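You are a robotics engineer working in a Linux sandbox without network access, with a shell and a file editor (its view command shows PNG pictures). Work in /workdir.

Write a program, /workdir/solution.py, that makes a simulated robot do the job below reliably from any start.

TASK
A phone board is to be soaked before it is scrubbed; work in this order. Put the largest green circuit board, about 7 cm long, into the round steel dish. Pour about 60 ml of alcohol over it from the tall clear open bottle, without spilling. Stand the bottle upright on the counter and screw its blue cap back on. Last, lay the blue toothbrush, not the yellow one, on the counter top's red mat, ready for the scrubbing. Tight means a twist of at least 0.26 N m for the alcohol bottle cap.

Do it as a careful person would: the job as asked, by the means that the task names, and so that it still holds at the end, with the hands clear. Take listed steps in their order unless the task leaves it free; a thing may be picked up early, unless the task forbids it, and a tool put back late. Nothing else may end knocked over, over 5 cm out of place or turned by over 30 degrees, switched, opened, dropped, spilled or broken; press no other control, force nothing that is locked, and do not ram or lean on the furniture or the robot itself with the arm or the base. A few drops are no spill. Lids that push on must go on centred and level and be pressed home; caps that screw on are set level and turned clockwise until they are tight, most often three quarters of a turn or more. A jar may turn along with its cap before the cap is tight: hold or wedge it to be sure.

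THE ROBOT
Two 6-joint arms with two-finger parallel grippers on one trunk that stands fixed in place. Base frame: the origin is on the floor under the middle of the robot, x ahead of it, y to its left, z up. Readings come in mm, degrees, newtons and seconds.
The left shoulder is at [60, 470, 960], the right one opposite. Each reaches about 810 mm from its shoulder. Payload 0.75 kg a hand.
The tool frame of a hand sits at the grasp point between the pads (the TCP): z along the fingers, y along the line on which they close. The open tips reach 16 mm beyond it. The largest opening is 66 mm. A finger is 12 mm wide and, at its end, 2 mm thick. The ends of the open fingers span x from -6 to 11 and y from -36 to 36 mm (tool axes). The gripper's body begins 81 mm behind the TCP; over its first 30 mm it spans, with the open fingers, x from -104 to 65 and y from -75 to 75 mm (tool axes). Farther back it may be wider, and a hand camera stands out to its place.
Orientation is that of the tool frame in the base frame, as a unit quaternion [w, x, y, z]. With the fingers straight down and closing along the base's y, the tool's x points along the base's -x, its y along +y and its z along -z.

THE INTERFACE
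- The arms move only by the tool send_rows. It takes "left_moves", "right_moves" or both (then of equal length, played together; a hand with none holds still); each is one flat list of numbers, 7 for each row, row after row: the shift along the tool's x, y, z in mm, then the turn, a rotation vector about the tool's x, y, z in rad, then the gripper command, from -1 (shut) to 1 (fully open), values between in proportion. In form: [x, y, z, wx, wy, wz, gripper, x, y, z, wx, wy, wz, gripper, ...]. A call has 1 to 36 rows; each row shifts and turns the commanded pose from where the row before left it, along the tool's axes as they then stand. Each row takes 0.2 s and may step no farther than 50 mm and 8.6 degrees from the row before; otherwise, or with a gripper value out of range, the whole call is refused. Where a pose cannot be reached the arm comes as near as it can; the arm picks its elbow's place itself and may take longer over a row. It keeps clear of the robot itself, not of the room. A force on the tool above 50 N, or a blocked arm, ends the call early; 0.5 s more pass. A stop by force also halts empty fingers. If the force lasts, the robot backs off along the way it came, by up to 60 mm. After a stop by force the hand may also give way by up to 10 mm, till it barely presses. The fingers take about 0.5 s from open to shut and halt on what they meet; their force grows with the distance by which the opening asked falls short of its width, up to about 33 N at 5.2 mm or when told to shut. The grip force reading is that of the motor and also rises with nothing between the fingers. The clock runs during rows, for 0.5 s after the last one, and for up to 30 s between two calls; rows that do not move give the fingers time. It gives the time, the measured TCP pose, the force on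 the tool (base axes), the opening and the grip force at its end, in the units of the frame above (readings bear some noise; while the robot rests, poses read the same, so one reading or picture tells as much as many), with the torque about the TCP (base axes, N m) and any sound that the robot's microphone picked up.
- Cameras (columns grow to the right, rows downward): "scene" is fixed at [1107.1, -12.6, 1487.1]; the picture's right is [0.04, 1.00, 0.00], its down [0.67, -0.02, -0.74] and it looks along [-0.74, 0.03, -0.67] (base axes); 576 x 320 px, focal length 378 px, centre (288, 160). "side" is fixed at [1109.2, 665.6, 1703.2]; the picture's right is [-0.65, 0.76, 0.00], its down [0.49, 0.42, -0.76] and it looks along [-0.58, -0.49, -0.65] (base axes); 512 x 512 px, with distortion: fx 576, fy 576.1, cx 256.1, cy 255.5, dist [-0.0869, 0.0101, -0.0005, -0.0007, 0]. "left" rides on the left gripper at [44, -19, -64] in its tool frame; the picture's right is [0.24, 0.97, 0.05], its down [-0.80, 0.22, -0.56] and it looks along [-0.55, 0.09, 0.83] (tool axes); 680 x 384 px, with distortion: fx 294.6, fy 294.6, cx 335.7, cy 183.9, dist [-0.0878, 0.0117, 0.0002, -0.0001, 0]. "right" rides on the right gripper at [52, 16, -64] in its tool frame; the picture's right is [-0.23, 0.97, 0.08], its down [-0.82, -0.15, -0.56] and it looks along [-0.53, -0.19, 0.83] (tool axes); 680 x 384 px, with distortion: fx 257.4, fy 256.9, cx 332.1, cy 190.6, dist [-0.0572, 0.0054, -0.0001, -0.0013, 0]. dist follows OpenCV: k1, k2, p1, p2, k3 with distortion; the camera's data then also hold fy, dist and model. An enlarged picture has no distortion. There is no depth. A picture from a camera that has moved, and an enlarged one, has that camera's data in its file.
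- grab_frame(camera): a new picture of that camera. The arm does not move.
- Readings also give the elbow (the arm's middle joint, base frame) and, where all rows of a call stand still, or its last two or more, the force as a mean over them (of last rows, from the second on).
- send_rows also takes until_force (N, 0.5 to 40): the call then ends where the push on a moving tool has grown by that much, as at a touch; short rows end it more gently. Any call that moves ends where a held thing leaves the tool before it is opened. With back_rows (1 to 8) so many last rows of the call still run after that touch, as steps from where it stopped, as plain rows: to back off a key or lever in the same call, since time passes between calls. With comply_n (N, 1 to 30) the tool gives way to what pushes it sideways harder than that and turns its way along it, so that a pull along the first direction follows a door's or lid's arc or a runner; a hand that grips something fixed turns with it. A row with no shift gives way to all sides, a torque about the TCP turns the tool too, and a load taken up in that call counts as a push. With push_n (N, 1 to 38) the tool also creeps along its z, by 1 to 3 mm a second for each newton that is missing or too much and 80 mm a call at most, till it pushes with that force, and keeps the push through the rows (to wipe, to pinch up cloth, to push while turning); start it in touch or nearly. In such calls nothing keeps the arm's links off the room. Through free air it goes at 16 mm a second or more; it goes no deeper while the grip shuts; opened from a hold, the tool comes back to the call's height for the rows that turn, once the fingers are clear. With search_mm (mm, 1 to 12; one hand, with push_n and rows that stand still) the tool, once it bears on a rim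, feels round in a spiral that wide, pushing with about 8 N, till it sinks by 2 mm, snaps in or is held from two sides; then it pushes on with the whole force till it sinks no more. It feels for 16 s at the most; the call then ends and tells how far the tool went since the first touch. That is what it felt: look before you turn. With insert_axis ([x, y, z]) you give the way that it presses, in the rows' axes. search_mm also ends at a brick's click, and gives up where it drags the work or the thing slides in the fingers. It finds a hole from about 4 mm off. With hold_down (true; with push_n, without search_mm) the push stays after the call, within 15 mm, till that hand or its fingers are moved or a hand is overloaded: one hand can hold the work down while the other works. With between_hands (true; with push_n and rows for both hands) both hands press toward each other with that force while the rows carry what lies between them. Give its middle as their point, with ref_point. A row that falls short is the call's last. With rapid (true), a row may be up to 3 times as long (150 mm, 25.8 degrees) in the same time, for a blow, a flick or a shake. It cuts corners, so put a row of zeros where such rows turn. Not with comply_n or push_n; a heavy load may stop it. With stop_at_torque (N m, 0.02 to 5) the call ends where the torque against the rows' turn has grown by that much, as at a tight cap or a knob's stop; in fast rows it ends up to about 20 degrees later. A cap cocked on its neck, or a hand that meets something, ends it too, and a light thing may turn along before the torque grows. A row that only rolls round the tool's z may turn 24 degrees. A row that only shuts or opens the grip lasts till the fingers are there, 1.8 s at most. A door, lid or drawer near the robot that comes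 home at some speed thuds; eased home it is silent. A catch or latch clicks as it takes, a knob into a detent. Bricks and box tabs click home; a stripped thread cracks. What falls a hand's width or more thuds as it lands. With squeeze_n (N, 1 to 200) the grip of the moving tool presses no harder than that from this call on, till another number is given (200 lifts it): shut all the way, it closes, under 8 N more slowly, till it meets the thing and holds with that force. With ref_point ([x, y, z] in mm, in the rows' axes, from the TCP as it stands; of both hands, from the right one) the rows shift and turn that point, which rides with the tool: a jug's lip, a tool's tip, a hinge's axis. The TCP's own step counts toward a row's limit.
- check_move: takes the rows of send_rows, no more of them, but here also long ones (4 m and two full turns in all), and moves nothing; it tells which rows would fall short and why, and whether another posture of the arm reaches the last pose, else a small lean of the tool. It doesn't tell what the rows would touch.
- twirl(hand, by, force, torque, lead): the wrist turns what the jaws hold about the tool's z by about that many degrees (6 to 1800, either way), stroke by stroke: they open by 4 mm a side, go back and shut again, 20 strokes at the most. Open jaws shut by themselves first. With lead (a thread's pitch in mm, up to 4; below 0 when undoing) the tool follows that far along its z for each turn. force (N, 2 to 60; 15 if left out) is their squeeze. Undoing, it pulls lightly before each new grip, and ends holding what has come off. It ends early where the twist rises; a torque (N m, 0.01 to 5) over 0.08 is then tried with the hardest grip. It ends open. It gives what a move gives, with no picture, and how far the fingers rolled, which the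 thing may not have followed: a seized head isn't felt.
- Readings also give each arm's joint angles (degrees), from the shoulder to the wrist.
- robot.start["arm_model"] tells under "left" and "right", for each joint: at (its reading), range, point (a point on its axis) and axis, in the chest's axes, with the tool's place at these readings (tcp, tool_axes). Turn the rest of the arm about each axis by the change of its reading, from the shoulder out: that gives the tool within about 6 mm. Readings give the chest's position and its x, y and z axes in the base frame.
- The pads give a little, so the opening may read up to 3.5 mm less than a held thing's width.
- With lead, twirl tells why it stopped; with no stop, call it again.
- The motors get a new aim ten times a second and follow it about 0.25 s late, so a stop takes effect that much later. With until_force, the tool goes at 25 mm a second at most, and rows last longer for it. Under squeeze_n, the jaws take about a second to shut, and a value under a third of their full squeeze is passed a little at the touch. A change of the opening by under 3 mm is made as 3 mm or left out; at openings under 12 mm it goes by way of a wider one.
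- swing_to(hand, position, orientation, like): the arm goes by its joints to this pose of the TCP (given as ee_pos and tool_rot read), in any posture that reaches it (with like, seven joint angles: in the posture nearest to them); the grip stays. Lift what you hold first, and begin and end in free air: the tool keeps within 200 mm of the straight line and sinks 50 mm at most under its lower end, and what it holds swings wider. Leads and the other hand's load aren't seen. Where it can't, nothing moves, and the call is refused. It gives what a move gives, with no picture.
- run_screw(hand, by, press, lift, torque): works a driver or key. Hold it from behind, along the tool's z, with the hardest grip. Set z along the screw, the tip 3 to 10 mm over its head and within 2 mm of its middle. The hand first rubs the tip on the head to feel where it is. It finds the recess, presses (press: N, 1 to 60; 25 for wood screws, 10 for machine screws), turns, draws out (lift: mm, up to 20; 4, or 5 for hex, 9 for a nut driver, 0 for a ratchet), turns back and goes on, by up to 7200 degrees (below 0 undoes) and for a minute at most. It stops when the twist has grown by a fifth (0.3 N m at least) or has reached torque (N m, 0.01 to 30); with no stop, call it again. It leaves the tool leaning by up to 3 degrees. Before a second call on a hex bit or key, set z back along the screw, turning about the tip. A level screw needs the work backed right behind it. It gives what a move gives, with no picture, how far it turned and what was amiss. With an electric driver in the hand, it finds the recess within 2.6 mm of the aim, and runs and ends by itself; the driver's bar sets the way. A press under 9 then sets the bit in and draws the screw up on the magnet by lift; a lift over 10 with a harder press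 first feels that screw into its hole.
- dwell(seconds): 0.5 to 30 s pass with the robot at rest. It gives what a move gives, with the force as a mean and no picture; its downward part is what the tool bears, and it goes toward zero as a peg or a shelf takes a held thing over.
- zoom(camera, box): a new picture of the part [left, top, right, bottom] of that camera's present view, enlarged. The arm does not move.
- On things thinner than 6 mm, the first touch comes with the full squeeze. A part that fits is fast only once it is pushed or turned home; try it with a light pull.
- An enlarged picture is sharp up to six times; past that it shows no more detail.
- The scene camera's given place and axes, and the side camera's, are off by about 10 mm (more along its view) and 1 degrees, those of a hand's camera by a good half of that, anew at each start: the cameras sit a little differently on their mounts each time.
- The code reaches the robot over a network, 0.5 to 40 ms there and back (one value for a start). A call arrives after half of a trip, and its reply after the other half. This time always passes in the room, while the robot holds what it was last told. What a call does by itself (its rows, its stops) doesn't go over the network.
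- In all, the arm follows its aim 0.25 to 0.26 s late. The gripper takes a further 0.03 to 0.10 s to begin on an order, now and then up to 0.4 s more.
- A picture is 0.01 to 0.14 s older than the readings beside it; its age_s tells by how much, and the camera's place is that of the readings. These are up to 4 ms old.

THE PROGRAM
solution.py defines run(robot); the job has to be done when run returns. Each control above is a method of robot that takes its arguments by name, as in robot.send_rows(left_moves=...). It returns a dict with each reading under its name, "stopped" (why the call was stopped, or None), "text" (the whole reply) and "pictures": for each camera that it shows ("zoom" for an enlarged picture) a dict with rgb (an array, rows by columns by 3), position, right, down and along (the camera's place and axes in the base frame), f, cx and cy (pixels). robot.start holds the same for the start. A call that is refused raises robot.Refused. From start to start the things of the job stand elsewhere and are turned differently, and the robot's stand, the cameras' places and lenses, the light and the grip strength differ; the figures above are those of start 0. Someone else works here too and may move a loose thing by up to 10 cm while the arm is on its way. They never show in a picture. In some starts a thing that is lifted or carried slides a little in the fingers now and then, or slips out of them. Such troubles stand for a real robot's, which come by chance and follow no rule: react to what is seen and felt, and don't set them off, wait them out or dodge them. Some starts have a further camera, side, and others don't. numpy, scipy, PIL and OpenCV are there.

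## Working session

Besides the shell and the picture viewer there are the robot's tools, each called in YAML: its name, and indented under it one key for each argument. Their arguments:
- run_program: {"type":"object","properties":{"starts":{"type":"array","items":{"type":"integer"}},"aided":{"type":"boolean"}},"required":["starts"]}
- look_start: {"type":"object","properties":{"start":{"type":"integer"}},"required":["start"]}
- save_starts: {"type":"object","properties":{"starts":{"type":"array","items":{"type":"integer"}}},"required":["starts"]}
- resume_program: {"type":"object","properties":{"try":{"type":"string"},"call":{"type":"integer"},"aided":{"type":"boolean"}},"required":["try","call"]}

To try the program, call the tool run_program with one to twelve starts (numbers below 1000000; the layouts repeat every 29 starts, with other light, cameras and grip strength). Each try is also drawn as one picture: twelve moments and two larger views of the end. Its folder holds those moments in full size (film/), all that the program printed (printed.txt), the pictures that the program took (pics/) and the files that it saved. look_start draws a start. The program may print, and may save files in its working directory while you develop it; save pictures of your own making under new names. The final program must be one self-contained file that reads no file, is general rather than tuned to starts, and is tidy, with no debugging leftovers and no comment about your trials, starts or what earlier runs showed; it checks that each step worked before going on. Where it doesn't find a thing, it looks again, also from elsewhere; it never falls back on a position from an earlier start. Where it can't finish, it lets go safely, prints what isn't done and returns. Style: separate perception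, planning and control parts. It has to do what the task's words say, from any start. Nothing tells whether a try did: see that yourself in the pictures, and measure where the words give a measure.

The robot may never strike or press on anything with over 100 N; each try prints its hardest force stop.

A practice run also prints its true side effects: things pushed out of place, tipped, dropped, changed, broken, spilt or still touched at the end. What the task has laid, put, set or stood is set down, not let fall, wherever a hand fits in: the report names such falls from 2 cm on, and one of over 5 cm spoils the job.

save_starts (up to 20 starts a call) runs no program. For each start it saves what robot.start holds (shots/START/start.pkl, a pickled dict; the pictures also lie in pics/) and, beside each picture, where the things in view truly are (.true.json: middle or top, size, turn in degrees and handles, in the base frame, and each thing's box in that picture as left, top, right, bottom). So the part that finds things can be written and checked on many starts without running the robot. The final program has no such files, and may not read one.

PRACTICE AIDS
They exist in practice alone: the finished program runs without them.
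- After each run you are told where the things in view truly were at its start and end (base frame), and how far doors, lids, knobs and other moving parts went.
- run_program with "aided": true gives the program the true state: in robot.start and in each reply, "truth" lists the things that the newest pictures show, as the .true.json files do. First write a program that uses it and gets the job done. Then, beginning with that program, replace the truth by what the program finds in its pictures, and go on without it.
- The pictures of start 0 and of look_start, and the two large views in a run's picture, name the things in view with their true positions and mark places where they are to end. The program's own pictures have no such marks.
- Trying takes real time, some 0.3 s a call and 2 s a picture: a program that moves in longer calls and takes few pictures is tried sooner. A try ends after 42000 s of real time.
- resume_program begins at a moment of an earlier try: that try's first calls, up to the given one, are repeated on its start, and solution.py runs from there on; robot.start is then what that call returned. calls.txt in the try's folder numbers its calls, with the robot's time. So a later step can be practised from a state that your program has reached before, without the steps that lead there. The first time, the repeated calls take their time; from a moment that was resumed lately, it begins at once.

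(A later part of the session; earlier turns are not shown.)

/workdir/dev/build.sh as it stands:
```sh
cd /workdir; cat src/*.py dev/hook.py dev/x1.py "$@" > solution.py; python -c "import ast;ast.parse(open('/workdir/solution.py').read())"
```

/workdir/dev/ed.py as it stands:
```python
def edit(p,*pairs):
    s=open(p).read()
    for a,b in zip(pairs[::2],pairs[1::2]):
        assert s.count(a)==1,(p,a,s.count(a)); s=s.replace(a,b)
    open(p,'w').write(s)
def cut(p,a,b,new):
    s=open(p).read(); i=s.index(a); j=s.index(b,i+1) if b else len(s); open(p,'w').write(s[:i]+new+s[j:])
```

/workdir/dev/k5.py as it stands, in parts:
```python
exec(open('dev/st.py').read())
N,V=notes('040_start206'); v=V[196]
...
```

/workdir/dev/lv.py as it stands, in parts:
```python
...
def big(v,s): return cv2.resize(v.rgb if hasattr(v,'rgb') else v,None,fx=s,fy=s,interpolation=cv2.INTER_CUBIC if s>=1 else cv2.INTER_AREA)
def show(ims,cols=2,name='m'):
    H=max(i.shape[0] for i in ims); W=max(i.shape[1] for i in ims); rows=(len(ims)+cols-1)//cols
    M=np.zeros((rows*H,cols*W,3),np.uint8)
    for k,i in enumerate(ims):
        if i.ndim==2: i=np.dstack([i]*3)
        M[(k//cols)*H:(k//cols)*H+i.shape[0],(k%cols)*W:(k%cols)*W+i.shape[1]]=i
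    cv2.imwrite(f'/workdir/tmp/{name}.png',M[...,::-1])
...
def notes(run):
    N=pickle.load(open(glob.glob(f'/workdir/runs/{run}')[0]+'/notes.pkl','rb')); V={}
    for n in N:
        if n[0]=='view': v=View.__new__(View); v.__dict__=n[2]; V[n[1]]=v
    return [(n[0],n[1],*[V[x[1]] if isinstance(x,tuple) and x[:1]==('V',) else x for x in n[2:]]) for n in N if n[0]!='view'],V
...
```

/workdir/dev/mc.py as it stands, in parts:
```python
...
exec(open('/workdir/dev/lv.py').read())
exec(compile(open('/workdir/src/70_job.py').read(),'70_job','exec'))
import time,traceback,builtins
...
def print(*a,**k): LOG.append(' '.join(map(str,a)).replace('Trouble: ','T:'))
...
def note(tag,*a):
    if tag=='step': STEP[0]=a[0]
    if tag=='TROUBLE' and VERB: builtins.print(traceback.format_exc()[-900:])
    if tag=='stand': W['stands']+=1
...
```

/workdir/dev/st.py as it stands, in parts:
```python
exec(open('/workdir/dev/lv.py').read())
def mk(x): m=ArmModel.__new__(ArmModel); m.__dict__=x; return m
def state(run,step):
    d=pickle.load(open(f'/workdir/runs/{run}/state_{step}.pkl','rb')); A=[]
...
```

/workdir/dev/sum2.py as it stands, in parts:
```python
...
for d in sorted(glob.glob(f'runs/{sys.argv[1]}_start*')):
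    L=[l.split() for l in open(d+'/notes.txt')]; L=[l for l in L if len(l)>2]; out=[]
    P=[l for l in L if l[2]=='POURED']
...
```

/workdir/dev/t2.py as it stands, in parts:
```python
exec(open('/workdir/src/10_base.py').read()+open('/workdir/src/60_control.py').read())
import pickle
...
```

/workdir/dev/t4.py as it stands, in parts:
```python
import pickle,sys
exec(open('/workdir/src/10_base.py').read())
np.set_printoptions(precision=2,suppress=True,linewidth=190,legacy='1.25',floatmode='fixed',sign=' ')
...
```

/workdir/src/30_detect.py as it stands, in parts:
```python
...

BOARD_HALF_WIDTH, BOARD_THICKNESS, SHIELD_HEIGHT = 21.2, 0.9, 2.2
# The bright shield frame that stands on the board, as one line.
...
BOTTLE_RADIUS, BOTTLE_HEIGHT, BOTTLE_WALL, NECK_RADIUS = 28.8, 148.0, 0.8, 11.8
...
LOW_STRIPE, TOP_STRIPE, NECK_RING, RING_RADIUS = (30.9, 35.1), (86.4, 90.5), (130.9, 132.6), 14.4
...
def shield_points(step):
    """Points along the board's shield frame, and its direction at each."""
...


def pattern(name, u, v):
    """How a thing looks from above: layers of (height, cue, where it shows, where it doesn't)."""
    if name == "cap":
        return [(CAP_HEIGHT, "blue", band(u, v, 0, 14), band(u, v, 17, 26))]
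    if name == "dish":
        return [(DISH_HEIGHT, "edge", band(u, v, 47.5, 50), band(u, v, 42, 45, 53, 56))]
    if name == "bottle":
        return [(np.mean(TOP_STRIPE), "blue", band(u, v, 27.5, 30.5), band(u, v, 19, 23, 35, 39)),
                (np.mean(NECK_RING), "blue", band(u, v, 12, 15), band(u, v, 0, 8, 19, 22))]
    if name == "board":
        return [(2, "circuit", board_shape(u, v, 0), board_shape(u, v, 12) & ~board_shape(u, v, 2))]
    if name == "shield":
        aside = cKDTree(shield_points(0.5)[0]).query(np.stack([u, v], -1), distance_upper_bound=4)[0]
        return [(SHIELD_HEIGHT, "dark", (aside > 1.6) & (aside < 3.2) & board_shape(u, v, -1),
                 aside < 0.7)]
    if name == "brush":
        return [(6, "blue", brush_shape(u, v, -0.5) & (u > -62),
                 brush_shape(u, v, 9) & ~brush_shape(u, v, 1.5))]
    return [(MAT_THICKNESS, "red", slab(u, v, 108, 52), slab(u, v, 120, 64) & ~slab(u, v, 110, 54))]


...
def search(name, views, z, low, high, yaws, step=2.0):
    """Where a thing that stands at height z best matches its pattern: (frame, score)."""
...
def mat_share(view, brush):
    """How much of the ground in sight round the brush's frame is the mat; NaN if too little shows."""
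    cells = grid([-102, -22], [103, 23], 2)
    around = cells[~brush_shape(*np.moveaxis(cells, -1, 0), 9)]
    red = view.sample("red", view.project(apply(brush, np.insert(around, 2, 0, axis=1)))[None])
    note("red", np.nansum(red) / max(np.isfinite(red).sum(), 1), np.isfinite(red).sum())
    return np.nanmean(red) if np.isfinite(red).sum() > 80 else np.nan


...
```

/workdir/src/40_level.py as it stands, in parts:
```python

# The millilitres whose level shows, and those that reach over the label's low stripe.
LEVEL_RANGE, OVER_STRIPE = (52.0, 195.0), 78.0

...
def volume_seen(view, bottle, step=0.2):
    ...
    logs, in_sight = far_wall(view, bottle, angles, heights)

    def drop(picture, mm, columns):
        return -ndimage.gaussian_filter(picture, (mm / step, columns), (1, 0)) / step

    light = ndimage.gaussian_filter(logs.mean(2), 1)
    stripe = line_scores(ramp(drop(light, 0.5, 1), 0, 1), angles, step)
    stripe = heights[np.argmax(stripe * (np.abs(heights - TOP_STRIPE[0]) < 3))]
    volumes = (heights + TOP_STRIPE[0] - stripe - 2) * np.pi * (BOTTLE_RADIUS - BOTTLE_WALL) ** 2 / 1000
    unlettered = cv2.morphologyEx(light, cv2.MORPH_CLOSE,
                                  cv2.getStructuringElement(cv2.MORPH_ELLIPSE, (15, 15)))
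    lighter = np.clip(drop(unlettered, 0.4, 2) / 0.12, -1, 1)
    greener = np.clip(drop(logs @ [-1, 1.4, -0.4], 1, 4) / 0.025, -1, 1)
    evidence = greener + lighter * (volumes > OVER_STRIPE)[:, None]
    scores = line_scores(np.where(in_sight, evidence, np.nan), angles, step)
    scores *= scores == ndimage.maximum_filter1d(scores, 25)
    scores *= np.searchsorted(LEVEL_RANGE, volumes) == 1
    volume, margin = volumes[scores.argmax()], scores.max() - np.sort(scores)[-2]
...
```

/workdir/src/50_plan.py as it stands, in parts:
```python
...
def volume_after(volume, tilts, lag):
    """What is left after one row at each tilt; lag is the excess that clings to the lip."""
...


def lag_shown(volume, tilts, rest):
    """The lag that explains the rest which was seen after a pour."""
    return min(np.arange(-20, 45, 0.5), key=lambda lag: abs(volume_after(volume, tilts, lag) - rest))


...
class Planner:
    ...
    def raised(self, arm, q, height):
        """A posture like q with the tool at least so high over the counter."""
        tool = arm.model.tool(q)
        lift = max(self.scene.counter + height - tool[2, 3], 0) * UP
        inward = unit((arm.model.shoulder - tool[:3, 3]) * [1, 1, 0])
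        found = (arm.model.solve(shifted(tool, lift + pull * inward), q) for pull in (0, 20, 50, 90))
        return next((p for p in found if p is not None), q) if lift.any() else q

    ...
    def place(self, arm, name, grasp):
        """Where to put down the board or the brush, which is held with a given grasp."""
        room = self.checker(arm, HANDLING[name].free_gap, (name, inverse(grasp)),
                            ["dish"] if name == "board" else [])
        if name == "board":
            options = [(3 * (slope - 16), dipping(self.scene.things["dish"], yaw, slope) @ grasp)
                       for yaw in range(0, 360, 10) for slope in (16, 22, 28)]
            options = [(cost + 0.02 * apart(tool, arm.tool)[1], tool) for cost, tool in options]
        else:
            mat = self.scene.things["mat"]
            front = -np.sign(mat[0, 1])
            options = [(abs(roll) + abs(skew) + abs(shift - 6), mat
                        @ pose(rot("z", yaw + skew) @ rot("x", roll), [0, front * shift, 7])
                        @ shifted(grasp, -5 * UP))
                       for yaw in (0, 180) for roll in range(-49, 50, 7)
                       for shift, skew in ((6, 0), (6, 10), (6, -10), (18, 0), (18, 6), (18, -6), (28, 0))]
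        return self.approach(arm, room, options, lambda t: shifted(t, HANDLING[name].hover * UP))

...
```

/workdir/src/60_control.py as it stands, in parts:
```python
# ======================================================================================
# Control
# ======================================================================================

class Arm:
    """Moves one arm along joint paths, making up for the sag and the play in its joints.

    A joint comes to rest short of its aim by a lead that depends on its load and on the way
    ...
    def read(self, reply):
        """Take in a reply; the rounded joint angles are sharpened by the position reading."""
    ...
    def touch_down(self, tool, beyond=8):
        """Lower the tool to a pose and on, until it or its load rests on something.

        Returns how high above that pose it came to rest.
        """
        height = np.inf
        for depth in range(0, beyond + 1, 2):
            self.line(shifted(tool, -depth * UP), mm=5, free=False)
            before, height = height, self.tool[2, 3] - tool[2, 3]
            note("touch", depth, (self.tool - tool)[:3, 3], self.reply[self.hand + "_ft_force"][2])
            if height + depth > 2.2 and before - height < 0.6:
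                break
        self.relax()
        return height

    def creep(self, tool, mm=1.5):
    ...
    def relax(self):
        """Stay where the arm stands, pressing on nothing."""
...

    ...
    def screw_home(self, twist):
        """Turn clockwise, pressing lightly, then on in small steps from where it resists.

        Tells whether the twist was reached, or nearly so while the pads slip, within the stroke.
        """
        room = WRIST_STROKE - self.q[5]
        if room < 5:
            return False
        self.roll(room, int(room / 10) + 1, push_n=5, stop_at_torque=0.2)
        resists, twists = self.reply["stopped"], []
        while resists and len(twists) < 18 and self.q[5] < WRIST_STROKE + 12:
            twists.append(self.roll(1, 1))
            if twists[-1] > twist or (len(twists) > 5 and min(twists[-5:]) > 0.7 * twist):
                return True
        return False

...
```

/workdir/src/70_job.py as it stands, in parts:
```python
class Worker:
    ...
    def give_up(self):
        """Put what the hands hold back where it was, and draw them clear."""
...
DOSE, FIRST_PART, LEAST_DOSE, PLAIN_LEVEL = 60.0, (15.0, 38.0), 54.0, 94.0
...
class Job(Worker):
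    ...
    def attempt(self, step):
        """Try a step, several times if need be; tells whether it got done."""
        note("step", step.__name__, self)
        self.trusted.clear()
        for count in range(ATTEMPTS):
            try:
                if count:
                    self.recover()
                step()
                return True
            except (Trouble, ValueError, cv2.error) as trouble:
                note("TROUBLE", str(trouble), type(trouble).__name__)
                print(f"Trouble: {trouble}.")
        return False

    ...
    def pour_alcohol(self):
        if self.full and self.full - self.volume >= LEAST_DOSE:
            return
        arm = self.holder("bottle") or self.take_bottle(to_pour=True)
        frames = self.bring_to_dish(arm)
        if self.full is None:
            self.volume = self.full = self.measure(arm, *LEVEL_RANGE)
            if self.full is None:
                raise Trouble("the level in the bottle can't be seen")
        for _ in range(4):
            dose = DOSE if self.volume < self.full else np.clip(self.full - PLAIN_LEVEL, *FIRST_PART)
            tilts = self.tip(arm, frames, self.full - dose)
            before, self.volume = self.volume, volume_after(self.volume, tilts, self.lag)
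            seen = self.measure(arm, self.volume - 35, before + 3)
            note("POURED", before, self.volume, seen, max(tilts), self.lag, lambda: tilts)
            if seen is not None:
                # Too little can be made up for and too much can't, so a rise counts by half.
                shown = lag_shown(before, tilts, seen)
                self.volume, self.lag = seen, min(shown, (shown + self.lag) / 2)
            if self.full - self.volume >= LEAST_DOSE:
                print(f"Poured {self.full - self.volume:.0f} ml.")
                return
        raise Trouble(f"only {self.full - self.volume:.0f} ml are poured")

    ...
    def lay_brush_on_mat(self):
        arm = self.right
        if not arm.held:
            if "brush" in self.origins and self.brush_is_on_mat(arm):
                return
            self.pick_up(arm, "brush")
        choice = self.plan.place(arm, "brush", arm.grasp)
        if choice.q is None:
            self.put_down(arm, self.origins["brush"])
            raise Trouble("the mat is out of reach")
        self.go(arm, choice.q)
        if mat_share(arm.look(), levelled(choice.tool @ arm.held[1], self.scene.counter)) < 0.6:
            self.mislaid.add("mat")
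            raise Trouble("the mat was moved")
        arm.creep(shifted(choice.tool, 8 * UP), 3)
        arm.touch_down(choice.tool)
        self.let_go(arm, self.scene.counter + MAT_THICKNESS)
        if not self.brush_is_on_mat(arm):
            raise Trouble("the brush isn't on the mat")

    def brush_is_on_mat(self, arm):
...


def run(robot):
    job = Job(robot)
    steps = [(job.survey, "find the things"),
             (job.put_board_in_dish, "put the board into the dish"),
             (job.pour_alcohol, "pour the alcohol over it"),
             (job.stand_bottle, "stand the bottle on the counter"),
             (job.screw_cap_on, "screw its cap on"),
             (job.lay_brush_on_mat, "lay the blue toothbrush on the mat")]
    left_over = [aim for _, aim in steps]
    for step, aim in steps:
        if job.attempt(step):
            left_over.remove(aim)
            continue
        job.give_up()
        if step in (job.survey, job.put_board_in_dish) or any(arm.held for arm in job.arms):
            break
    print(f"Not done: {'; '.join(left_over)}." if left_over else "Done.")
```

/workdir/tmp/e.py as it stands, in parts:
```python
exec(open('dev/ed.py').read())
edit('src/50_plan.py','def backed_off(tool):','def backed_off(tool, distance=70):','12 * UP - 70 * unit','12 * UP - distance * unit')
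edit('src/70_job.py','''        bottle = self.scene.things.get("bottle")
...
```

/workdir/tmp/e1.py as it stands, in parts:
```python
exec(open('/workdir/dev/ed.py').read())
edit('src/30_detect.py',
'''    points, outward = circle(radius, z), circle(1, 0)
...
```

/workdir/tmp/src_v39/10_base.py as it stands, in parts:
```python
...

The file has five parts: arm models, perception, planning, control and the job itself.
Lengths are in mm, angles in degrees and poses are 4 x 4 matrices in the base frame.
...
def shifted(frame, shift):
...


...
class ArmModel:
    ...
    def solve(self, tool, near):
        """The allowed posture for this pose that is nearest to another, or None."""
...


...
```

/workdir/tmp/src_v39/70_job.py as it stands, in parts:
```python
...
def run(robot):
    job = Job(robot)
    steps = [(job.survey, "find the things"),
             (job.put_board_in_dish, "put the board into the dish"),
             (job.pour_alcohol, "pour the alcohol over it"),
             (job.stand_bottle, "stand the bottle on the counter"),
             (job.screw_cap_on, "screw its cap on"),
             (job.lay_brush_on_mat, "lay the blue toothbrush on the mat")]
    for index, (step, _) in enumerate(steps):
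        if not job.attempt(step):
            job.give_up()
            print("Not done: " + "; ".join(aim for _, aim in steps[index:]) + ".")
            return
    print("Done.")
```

```bash
cd /workdir && export OMP_NUM_THREADS=1; F=$(ls runs/03[89]_start*/notes.txt runs/04[01]_start*/notes.txt); for f in $F; do echo -n "${f:14:3}: $(grep -h ' red ' $f | awk '{printf "%s/%s ", $4,$5}') | "; done; cat > dev/k6.py <<'E'
exec(open('dev/st.py').read())
ims=[]
for d in sorted(glob.glob('runs/0[34][019]_start[12]??')):
    L=[l.split() for l in open(d+'/notes.txt') if ' red ' in l]
    if L and float(L[0][3])<0.72:
        N,V=notes(d[5:]); v=V[int(L[0][0])]; im=v.rgb.copy(); im[v.hidden]=im[v.hidden]//2+np.uint8([0,60,0]); cv2.putText(im,d[14:]+' '+L[0][3],(4,16),0,.6,(255,255,0),2); ims.append(big(im,.8))
show(ims[:6],3)
E
python dev/k6.py
```

```text
120: 1.00/128 1.00/970  | 125:  | 130: 1.00/127 1.00/961  | 131:  | 132: 1.00/135 1.00/899  | 133: 1.00/103 1.00/970  | 134: 1.00/97 0.99/776  | 135: 0.62/180 0.72/938 0.75/970 0.66/212 0.71/956 0.75/970 0.66/204 0.72/942 0.71/970 0.60/197 0.70/953 0.75/970 0.61/199 0.75/953 0.74/970 0.63/232 0.71/956 0.76/970 0.63/230 0.71/955 0.72/970 0.63/238 0.72/964  | 136: 1.00/280 1.00/970  | 137: 1.00/189 1.00/937  | 124: 1.00/196 1.00/970  | 125: 1.00/184 1.00/968  | 131: 0.00/970 0.00/970 1.00/202 1.00/970  | 138: 1.00/110 1.00/946  | 139: 1.00/380 1.00/970  | 140: 1.00/165 1.00/970  | 141: 1.00/149 1.00/930  | 142: 1.00/196 1.00/970  | 143: 1.00/156 1.00/970  | 144: 1.00/85 1.00/918  | 200: 1.00/189 1.00/875  | 201: 1.00/215 1.00/964  | 202: 1.00/152 1.00/957  | 203: 1.00/242 1.00/953  | 204: 1.00/155 1.00/857  | 205: 1.00/115 1.00/881  | 206:  | 207: 1.00/239 1.00/970  | 208: 1.00/172 1.00/949  | 209: 1.00/71 1.00/961  | 206: 1.00/100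 1.00/952  | 210: 1.00/154 1.00/969  | 211: 1.00/187 1.00/970  | 212: 1.00/160 1.00/965  | 213: 1.00/145 1.00/891  | 214: 1.00/152 1.00/969  | 215: 0.99/409 1.00/970  | 216: 0.99/335 1.00/970  | 217: 1.00/150 1.00/970  | 218: 1.00/88 1.00/970  | Traceback (most recent call last):
  File "/workdir/dev/k6.py", line 6, in <module>
    N,V=notes(d[5:]); v=V[int(L[0][0])]; im=v.rgb.copy(); im[v.hidden]=im[v.hidden]//2+np.uint8([0,60,0]); cv2.putText(im,d[14:]+' '+L[0][3],(4,16),0,.6,(255,255,0),2); ims.append(big(im,.8))
                        ~^^^^^^^^^^^^^^
KeyError: 229
```

View /workdir/tmp/m.png

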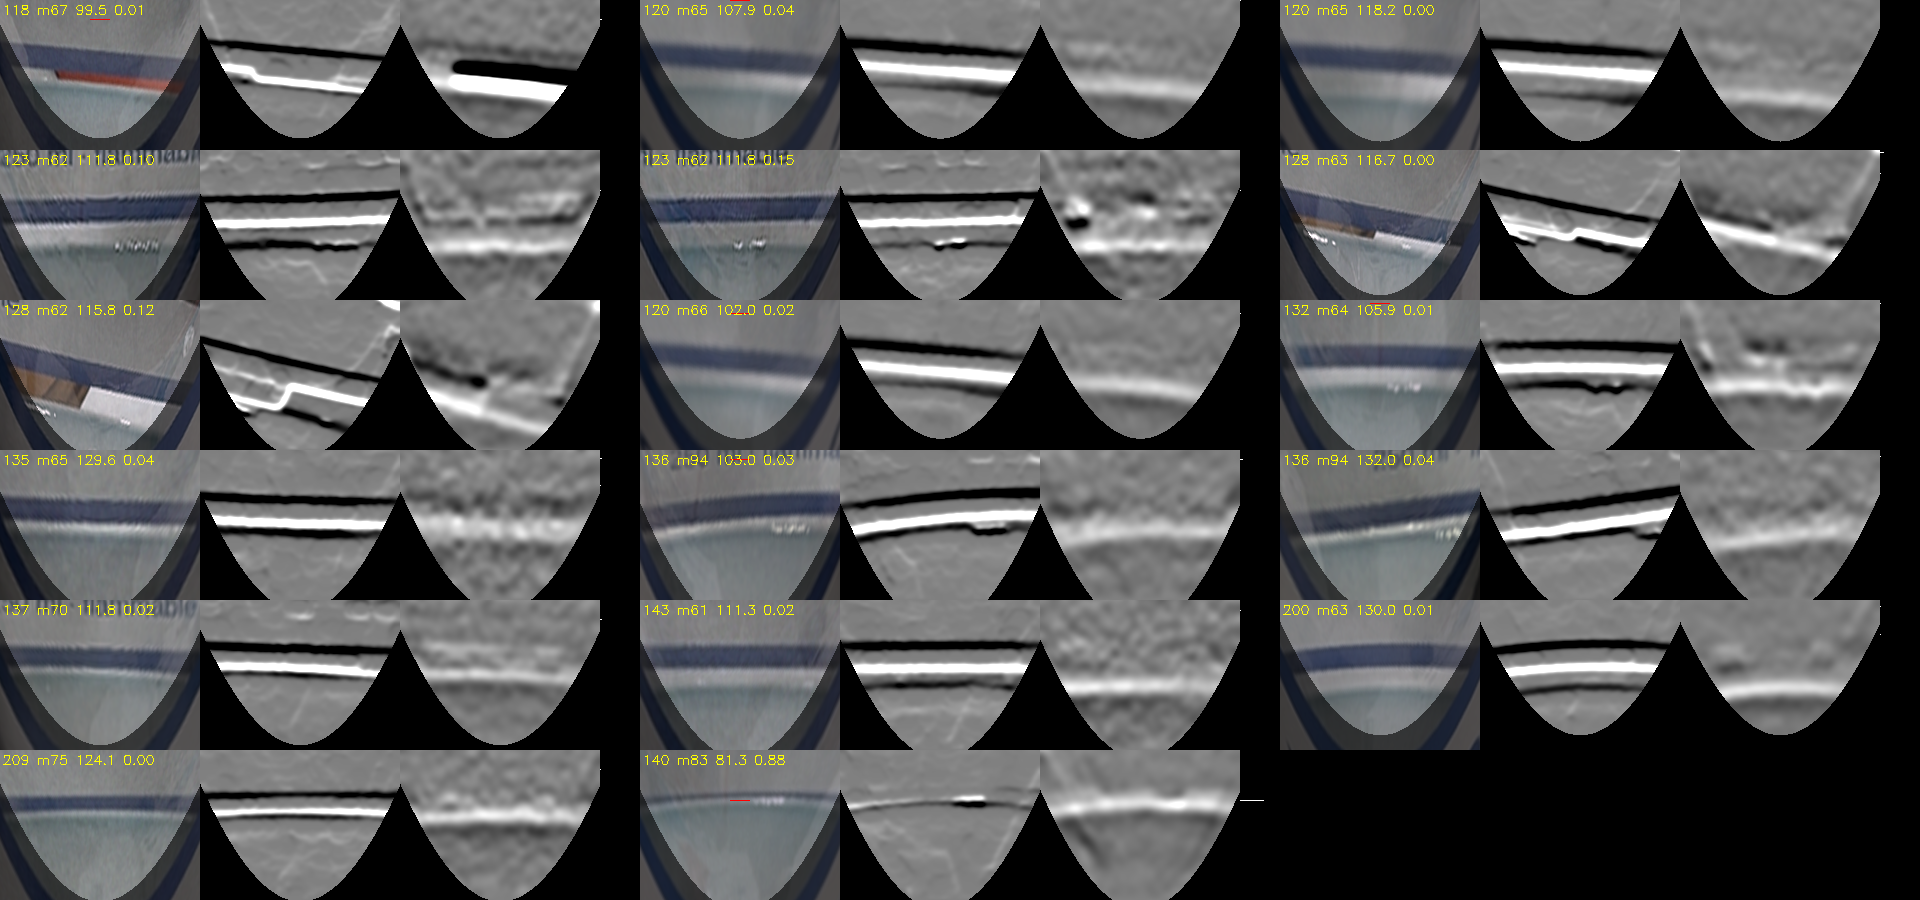

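```bash
cd /workdir && export OMP_NUM_THREADS=1 && python - <<'E'
exec(open('dev/ed.py').read())
cut('src/70_job.py','    left_over = [',None,'''    for index, (step, _) in enumerate(steps):
        if not job.attempt(step):
            job.give_up()
            print("Not done: " + "; ".join(aim for _, aim in steps[index:]) + ".")
            return
    print("Done.")
''')
edit('src/70_job.py','except (Trouble, ValueError, cv2.error) as trouble:','except (Trouble, ValueError, LookupError, cv2.error) as trouble:',
'''        for _ in range(4):
            dose = DOSE if self.volume < self.full else np.clip(self.full - PLAIN_LEVEL, *FIRST_PART)
''','''        first_part = np.clip(self.full - PLAIN_LEVEL, *FIRST_PART)
        for _ in range(4):
            dose = DOSE if self.volume < self.full else first_part
''','''        if not self.brush_is_on_mat(arm):
            raise''','''        if not self.brush_is_on_mat(arm):
            self.mislaid.add("mat")
            raise''')
edit('src/60_control.py','''len(twists) < 18 and''','''len(twists) < 24 and''','(len(twists) > 5 and min(twists[-5:]) > 0.7 * twist)','(len(twists) > 10 and min(twists[-10:]) > 0.7 * twist)',
'''        """Lower the tool to a pose and on, until it or its load rests on something.

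        Returns how high above that pose it came to rest.
        """''','''        """Lower the tool to a pose and on, until it or its load rests on something."""''','''        self.relax()
        return height
''','''        self.relax()
''')
edit('src/30_detect.py','''        aside = cKDTree(shield_points(0.5)[0]).query(np.stack([u, v], -1), distance_upper_bound=4)[0]
''','''        shield = cKDTree(shield_points(0.5)[0])
        aside = shield.query(np.stack([u, v], -1), distance_upper_bound=4)[0]
''','''"""How much of the ground in sight round the brush's frame is the mat; NaN if too little shows."""''','''"""How much of the ground round the brush's frame is the mat; NaN if too little shows."""''')
edit('src/40_level.py','''    volumes = (heights + TOP_STRIPE[0] - stripe - 2) * np.pi * (BOTTLE_RADIUS - BOTTLE_WALL) ** 2 / 1000
''','''    depths = heights + TOP_STRIPE[0] - stripe - BOTTLE_FLOOR
    volumes = depths * np.pi * (BOTTLE_RADIUS - BOTTLE_WALL) ** 2 / 1000
''','''
# The millilitres whose level shows,''','''
# ======================================================================================
# Perception: the level in the bottle
# ======================================================================================

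BOTTLE_FLOOR = 2.0
# The millilitres whose level shows,''')
edit('src/50_plan.py','''    return min(np.arange(-20, 45, 0.5), key=lambda lag: abs(volume_after(volume, tilts, lag) - rest))''','''    return min(np.arange(-20, 45, 0.5),
               key=lambda lag: abs(volume_after(volume, tilts, lag) - rest))''',
'''        found = (arm.model.solve(shifted(tool, lift + pull * inward), q) for pull in (0, 20, 50, 90))''','''        found = (arm.model.solve(shifted(tool, lift + pull * inward), q)
                 for pull in (0, 20, 50, 90))''',
'''            front = -np.sign(mat[0, 1])
''','''            front = -np.sign(mat[0, 1])
            spots = [(6, 0), (6, 10), (6, -10), (18, 0), (18, 6), (18, -6), (28, 0)]
''','''for roll in range(-49, 50, 7)
                       for shift, skew in ((6, 0), (6, 10), (6, -10), (18, 0), (18, 6), (18, -6), (28, 0))]''','''for roll in range(-49, 50, 7) for shift, skew in spots]''')
E
cat > dev/final.py <<'E'
import glob,re,ast,collections
s=''.join(open(f).read() for f in sorted(glob.glob('/workdir/src/*.py')))
s=''.join(l for l in s.splitlines(True) if not l.lstrip().startswith('note('))
s=re.sub(r'\n{4,}','\n\n\n',s)
s=re.sub(r'([^\n#=])\n\n(# =====[=]+\n# \w)',r'\1\n\n\n\2',s)
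open('/workdir/solution.py','w').write(s)
t=ast.parse(s)
words=collections.Counter(re.findall(r'\w+',s))
top=[n.name for n in ast.walk(t) if isinstance(n,(ast.FunctionDef,ast.ClassDef))]+[x.id for n in t.body if isinstance(n,ast.Assign) for x in ast.walk(n.targets[0]) if isinstance(x,ast.Name)]+[a.asname or a.name for n in t.body if isinstance(n,(ast.Import,ast.ImportFrom)) for a in n.names]
used=collections.Counter([n.id for n in ast.walk(t) if isinstance(n,ast.Name) and isinstance(n.ctx,ast.Load)]+[n.attr for n in ast.walk(t) if isinstance(n,ast.Attribute) and isinstance(n.ctx,ast.Load)])
print('unused top',[n for n in top if not used[n]])
print('unused attrs',{n.attr for n in ast.walk(t) if isinstance(n,ast.Attribute) and isinstance(n.ctx,ast.Store) and not used[n.attr]})
for f in ast.walk(t):
    if isinstance(f,ast.FunctionDef):
        st={n.id for n in ast.walk(f) if isinstance(n,ast.Name) and isinstance(n.ctx,ast.Store)}|{a.arg for a in f.args.args}; ld={n.id for n in ast.walk(f) if isinstance(n,ast.Name) and isinstance(n.ctx,ast.Load)}
        if st-ld-{'_'}: print(f.name,st-ld-{'_'})
print('long',[(i,len(l)) for i,l in enumerate(s.split('\n'),1) if len(l)>100],'lines',s.count('\n'),'bytes',len(s))
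print([w for w in ('note','truth','open','pickle','trial','debug','TODO') if re.search(r'\b'+w+r'\b',s)])
E
python dev/final.py; grep -n "#" solution.py | grep -v "====\|----" | cut -c1-130; grep -n "touch_down" solution.py; python dev/mc.py 4 5 6 7 8 9 2>&1 | tail -5
```

```text
unused top ['run', 'BOARD_THICKNESS']
unused attrs set()
long [] lines 2282 bytes 105548
[]
28:# Geometry and arm models
244:# Perception: pictures and self-calibration
453:# Perception: finding the things
455:# A thing's frame has its origin in the middle of its underside, z up and x along its length.
458:# The bright shield frame that stands on the board, as one line.
666:# How well a thing's pattern and its outline have to match.
817:# Perception: the level in the bottle
821:# The millilitres whose level shows, and those that reach over the label's low stripe.
884:# Planning
893:# The flow over the lip in ml/s for each squared millilitre of excess, and the usual lag in ml.
896:# The board's own edge is too thin to pinch, so the fingertips take the connector at its end.
898:# Side grasps of the bottle, as (cost, the fingers' dip, their height).
900:# The cap's underside in the tool frame, and the wrist's roll at either end of a stroke.
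920:# Upright cylinders (x, radius, height) that enclose each thing.
924:# Points on the skin of the things that are carried.
930:# Hand poses (x, y, z, azimuth, dip, roll) of the left arm, mirrored for the right, which
931:# cover the counter and turn every joint enough for the calibration.
939:# How a camera may depart from the wanted view: degrees less steep, and times as far away.
1106:        self.shunned = [np.zeros(3)]    # places where the bottle proved to stand badly
1427:# Control
1736:        self.origins = {}       # where each thing was last taken from
1737:        self.mislaid = set()    # things that have to be looked for
1738:        self.trusted = set()    # things that a search found in place after all
1958:# The job
1961:# In ml. The first part of the dose shows how the bottle pours, so that the rest comes out right;
1962:# it leaves a level that is still plain to see.
1964:# The twist to be read in N m, which has the wrist's friction in it, and the least turn of a
1965:# cap that has run down its thread.
2041:                # Too little can be made up for and too much can't, so a rise counts by half.
1587:    def touch_down(self, tool, beyond=8):
1872:            arm.touch_down(tool)
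1900:        arm.touch_down(frame @ arm.grasp)
2203:            arm.touch_down(over(-CAP_SEAT), 4)
2257:        arm.touch_down(choice.tool)
4 5 6 7 8 9 
```

```bash
cd /workdir && export OMP_NUM_THREADS=1 && python - <<'E'
exec(open('dev/ed.py').read())
edit('src/30_detect.py','BOARD_HALF_WIDTH, BOARD_THICKNESS, SHIELD_HEIGHT = 21.2, 0.9, 2.2','BOARD_HALF_WIDTH, SHIELD_HEIGHT = 21.2, 2.2')
edit('src/10_base.py','''The file has five parts:''','''Both hand cameras first survey the counter, which calibrates the soft arms and finds the things.
Each thing is looked at again before it is touched. The alcohol is poured in parts, with the
level in the bottle read in between, and one hand holds the bottle while the other caps it.

The file has five parts:''')
E
python dev/final.py; cp solution.py tmp/final_v1.py; cp -r src tmp/src_v43; sh dev/build.sh
```

```text
unused top ['run']
unused attrs set()
long [] lines 2286 bytes 105809
[]
```

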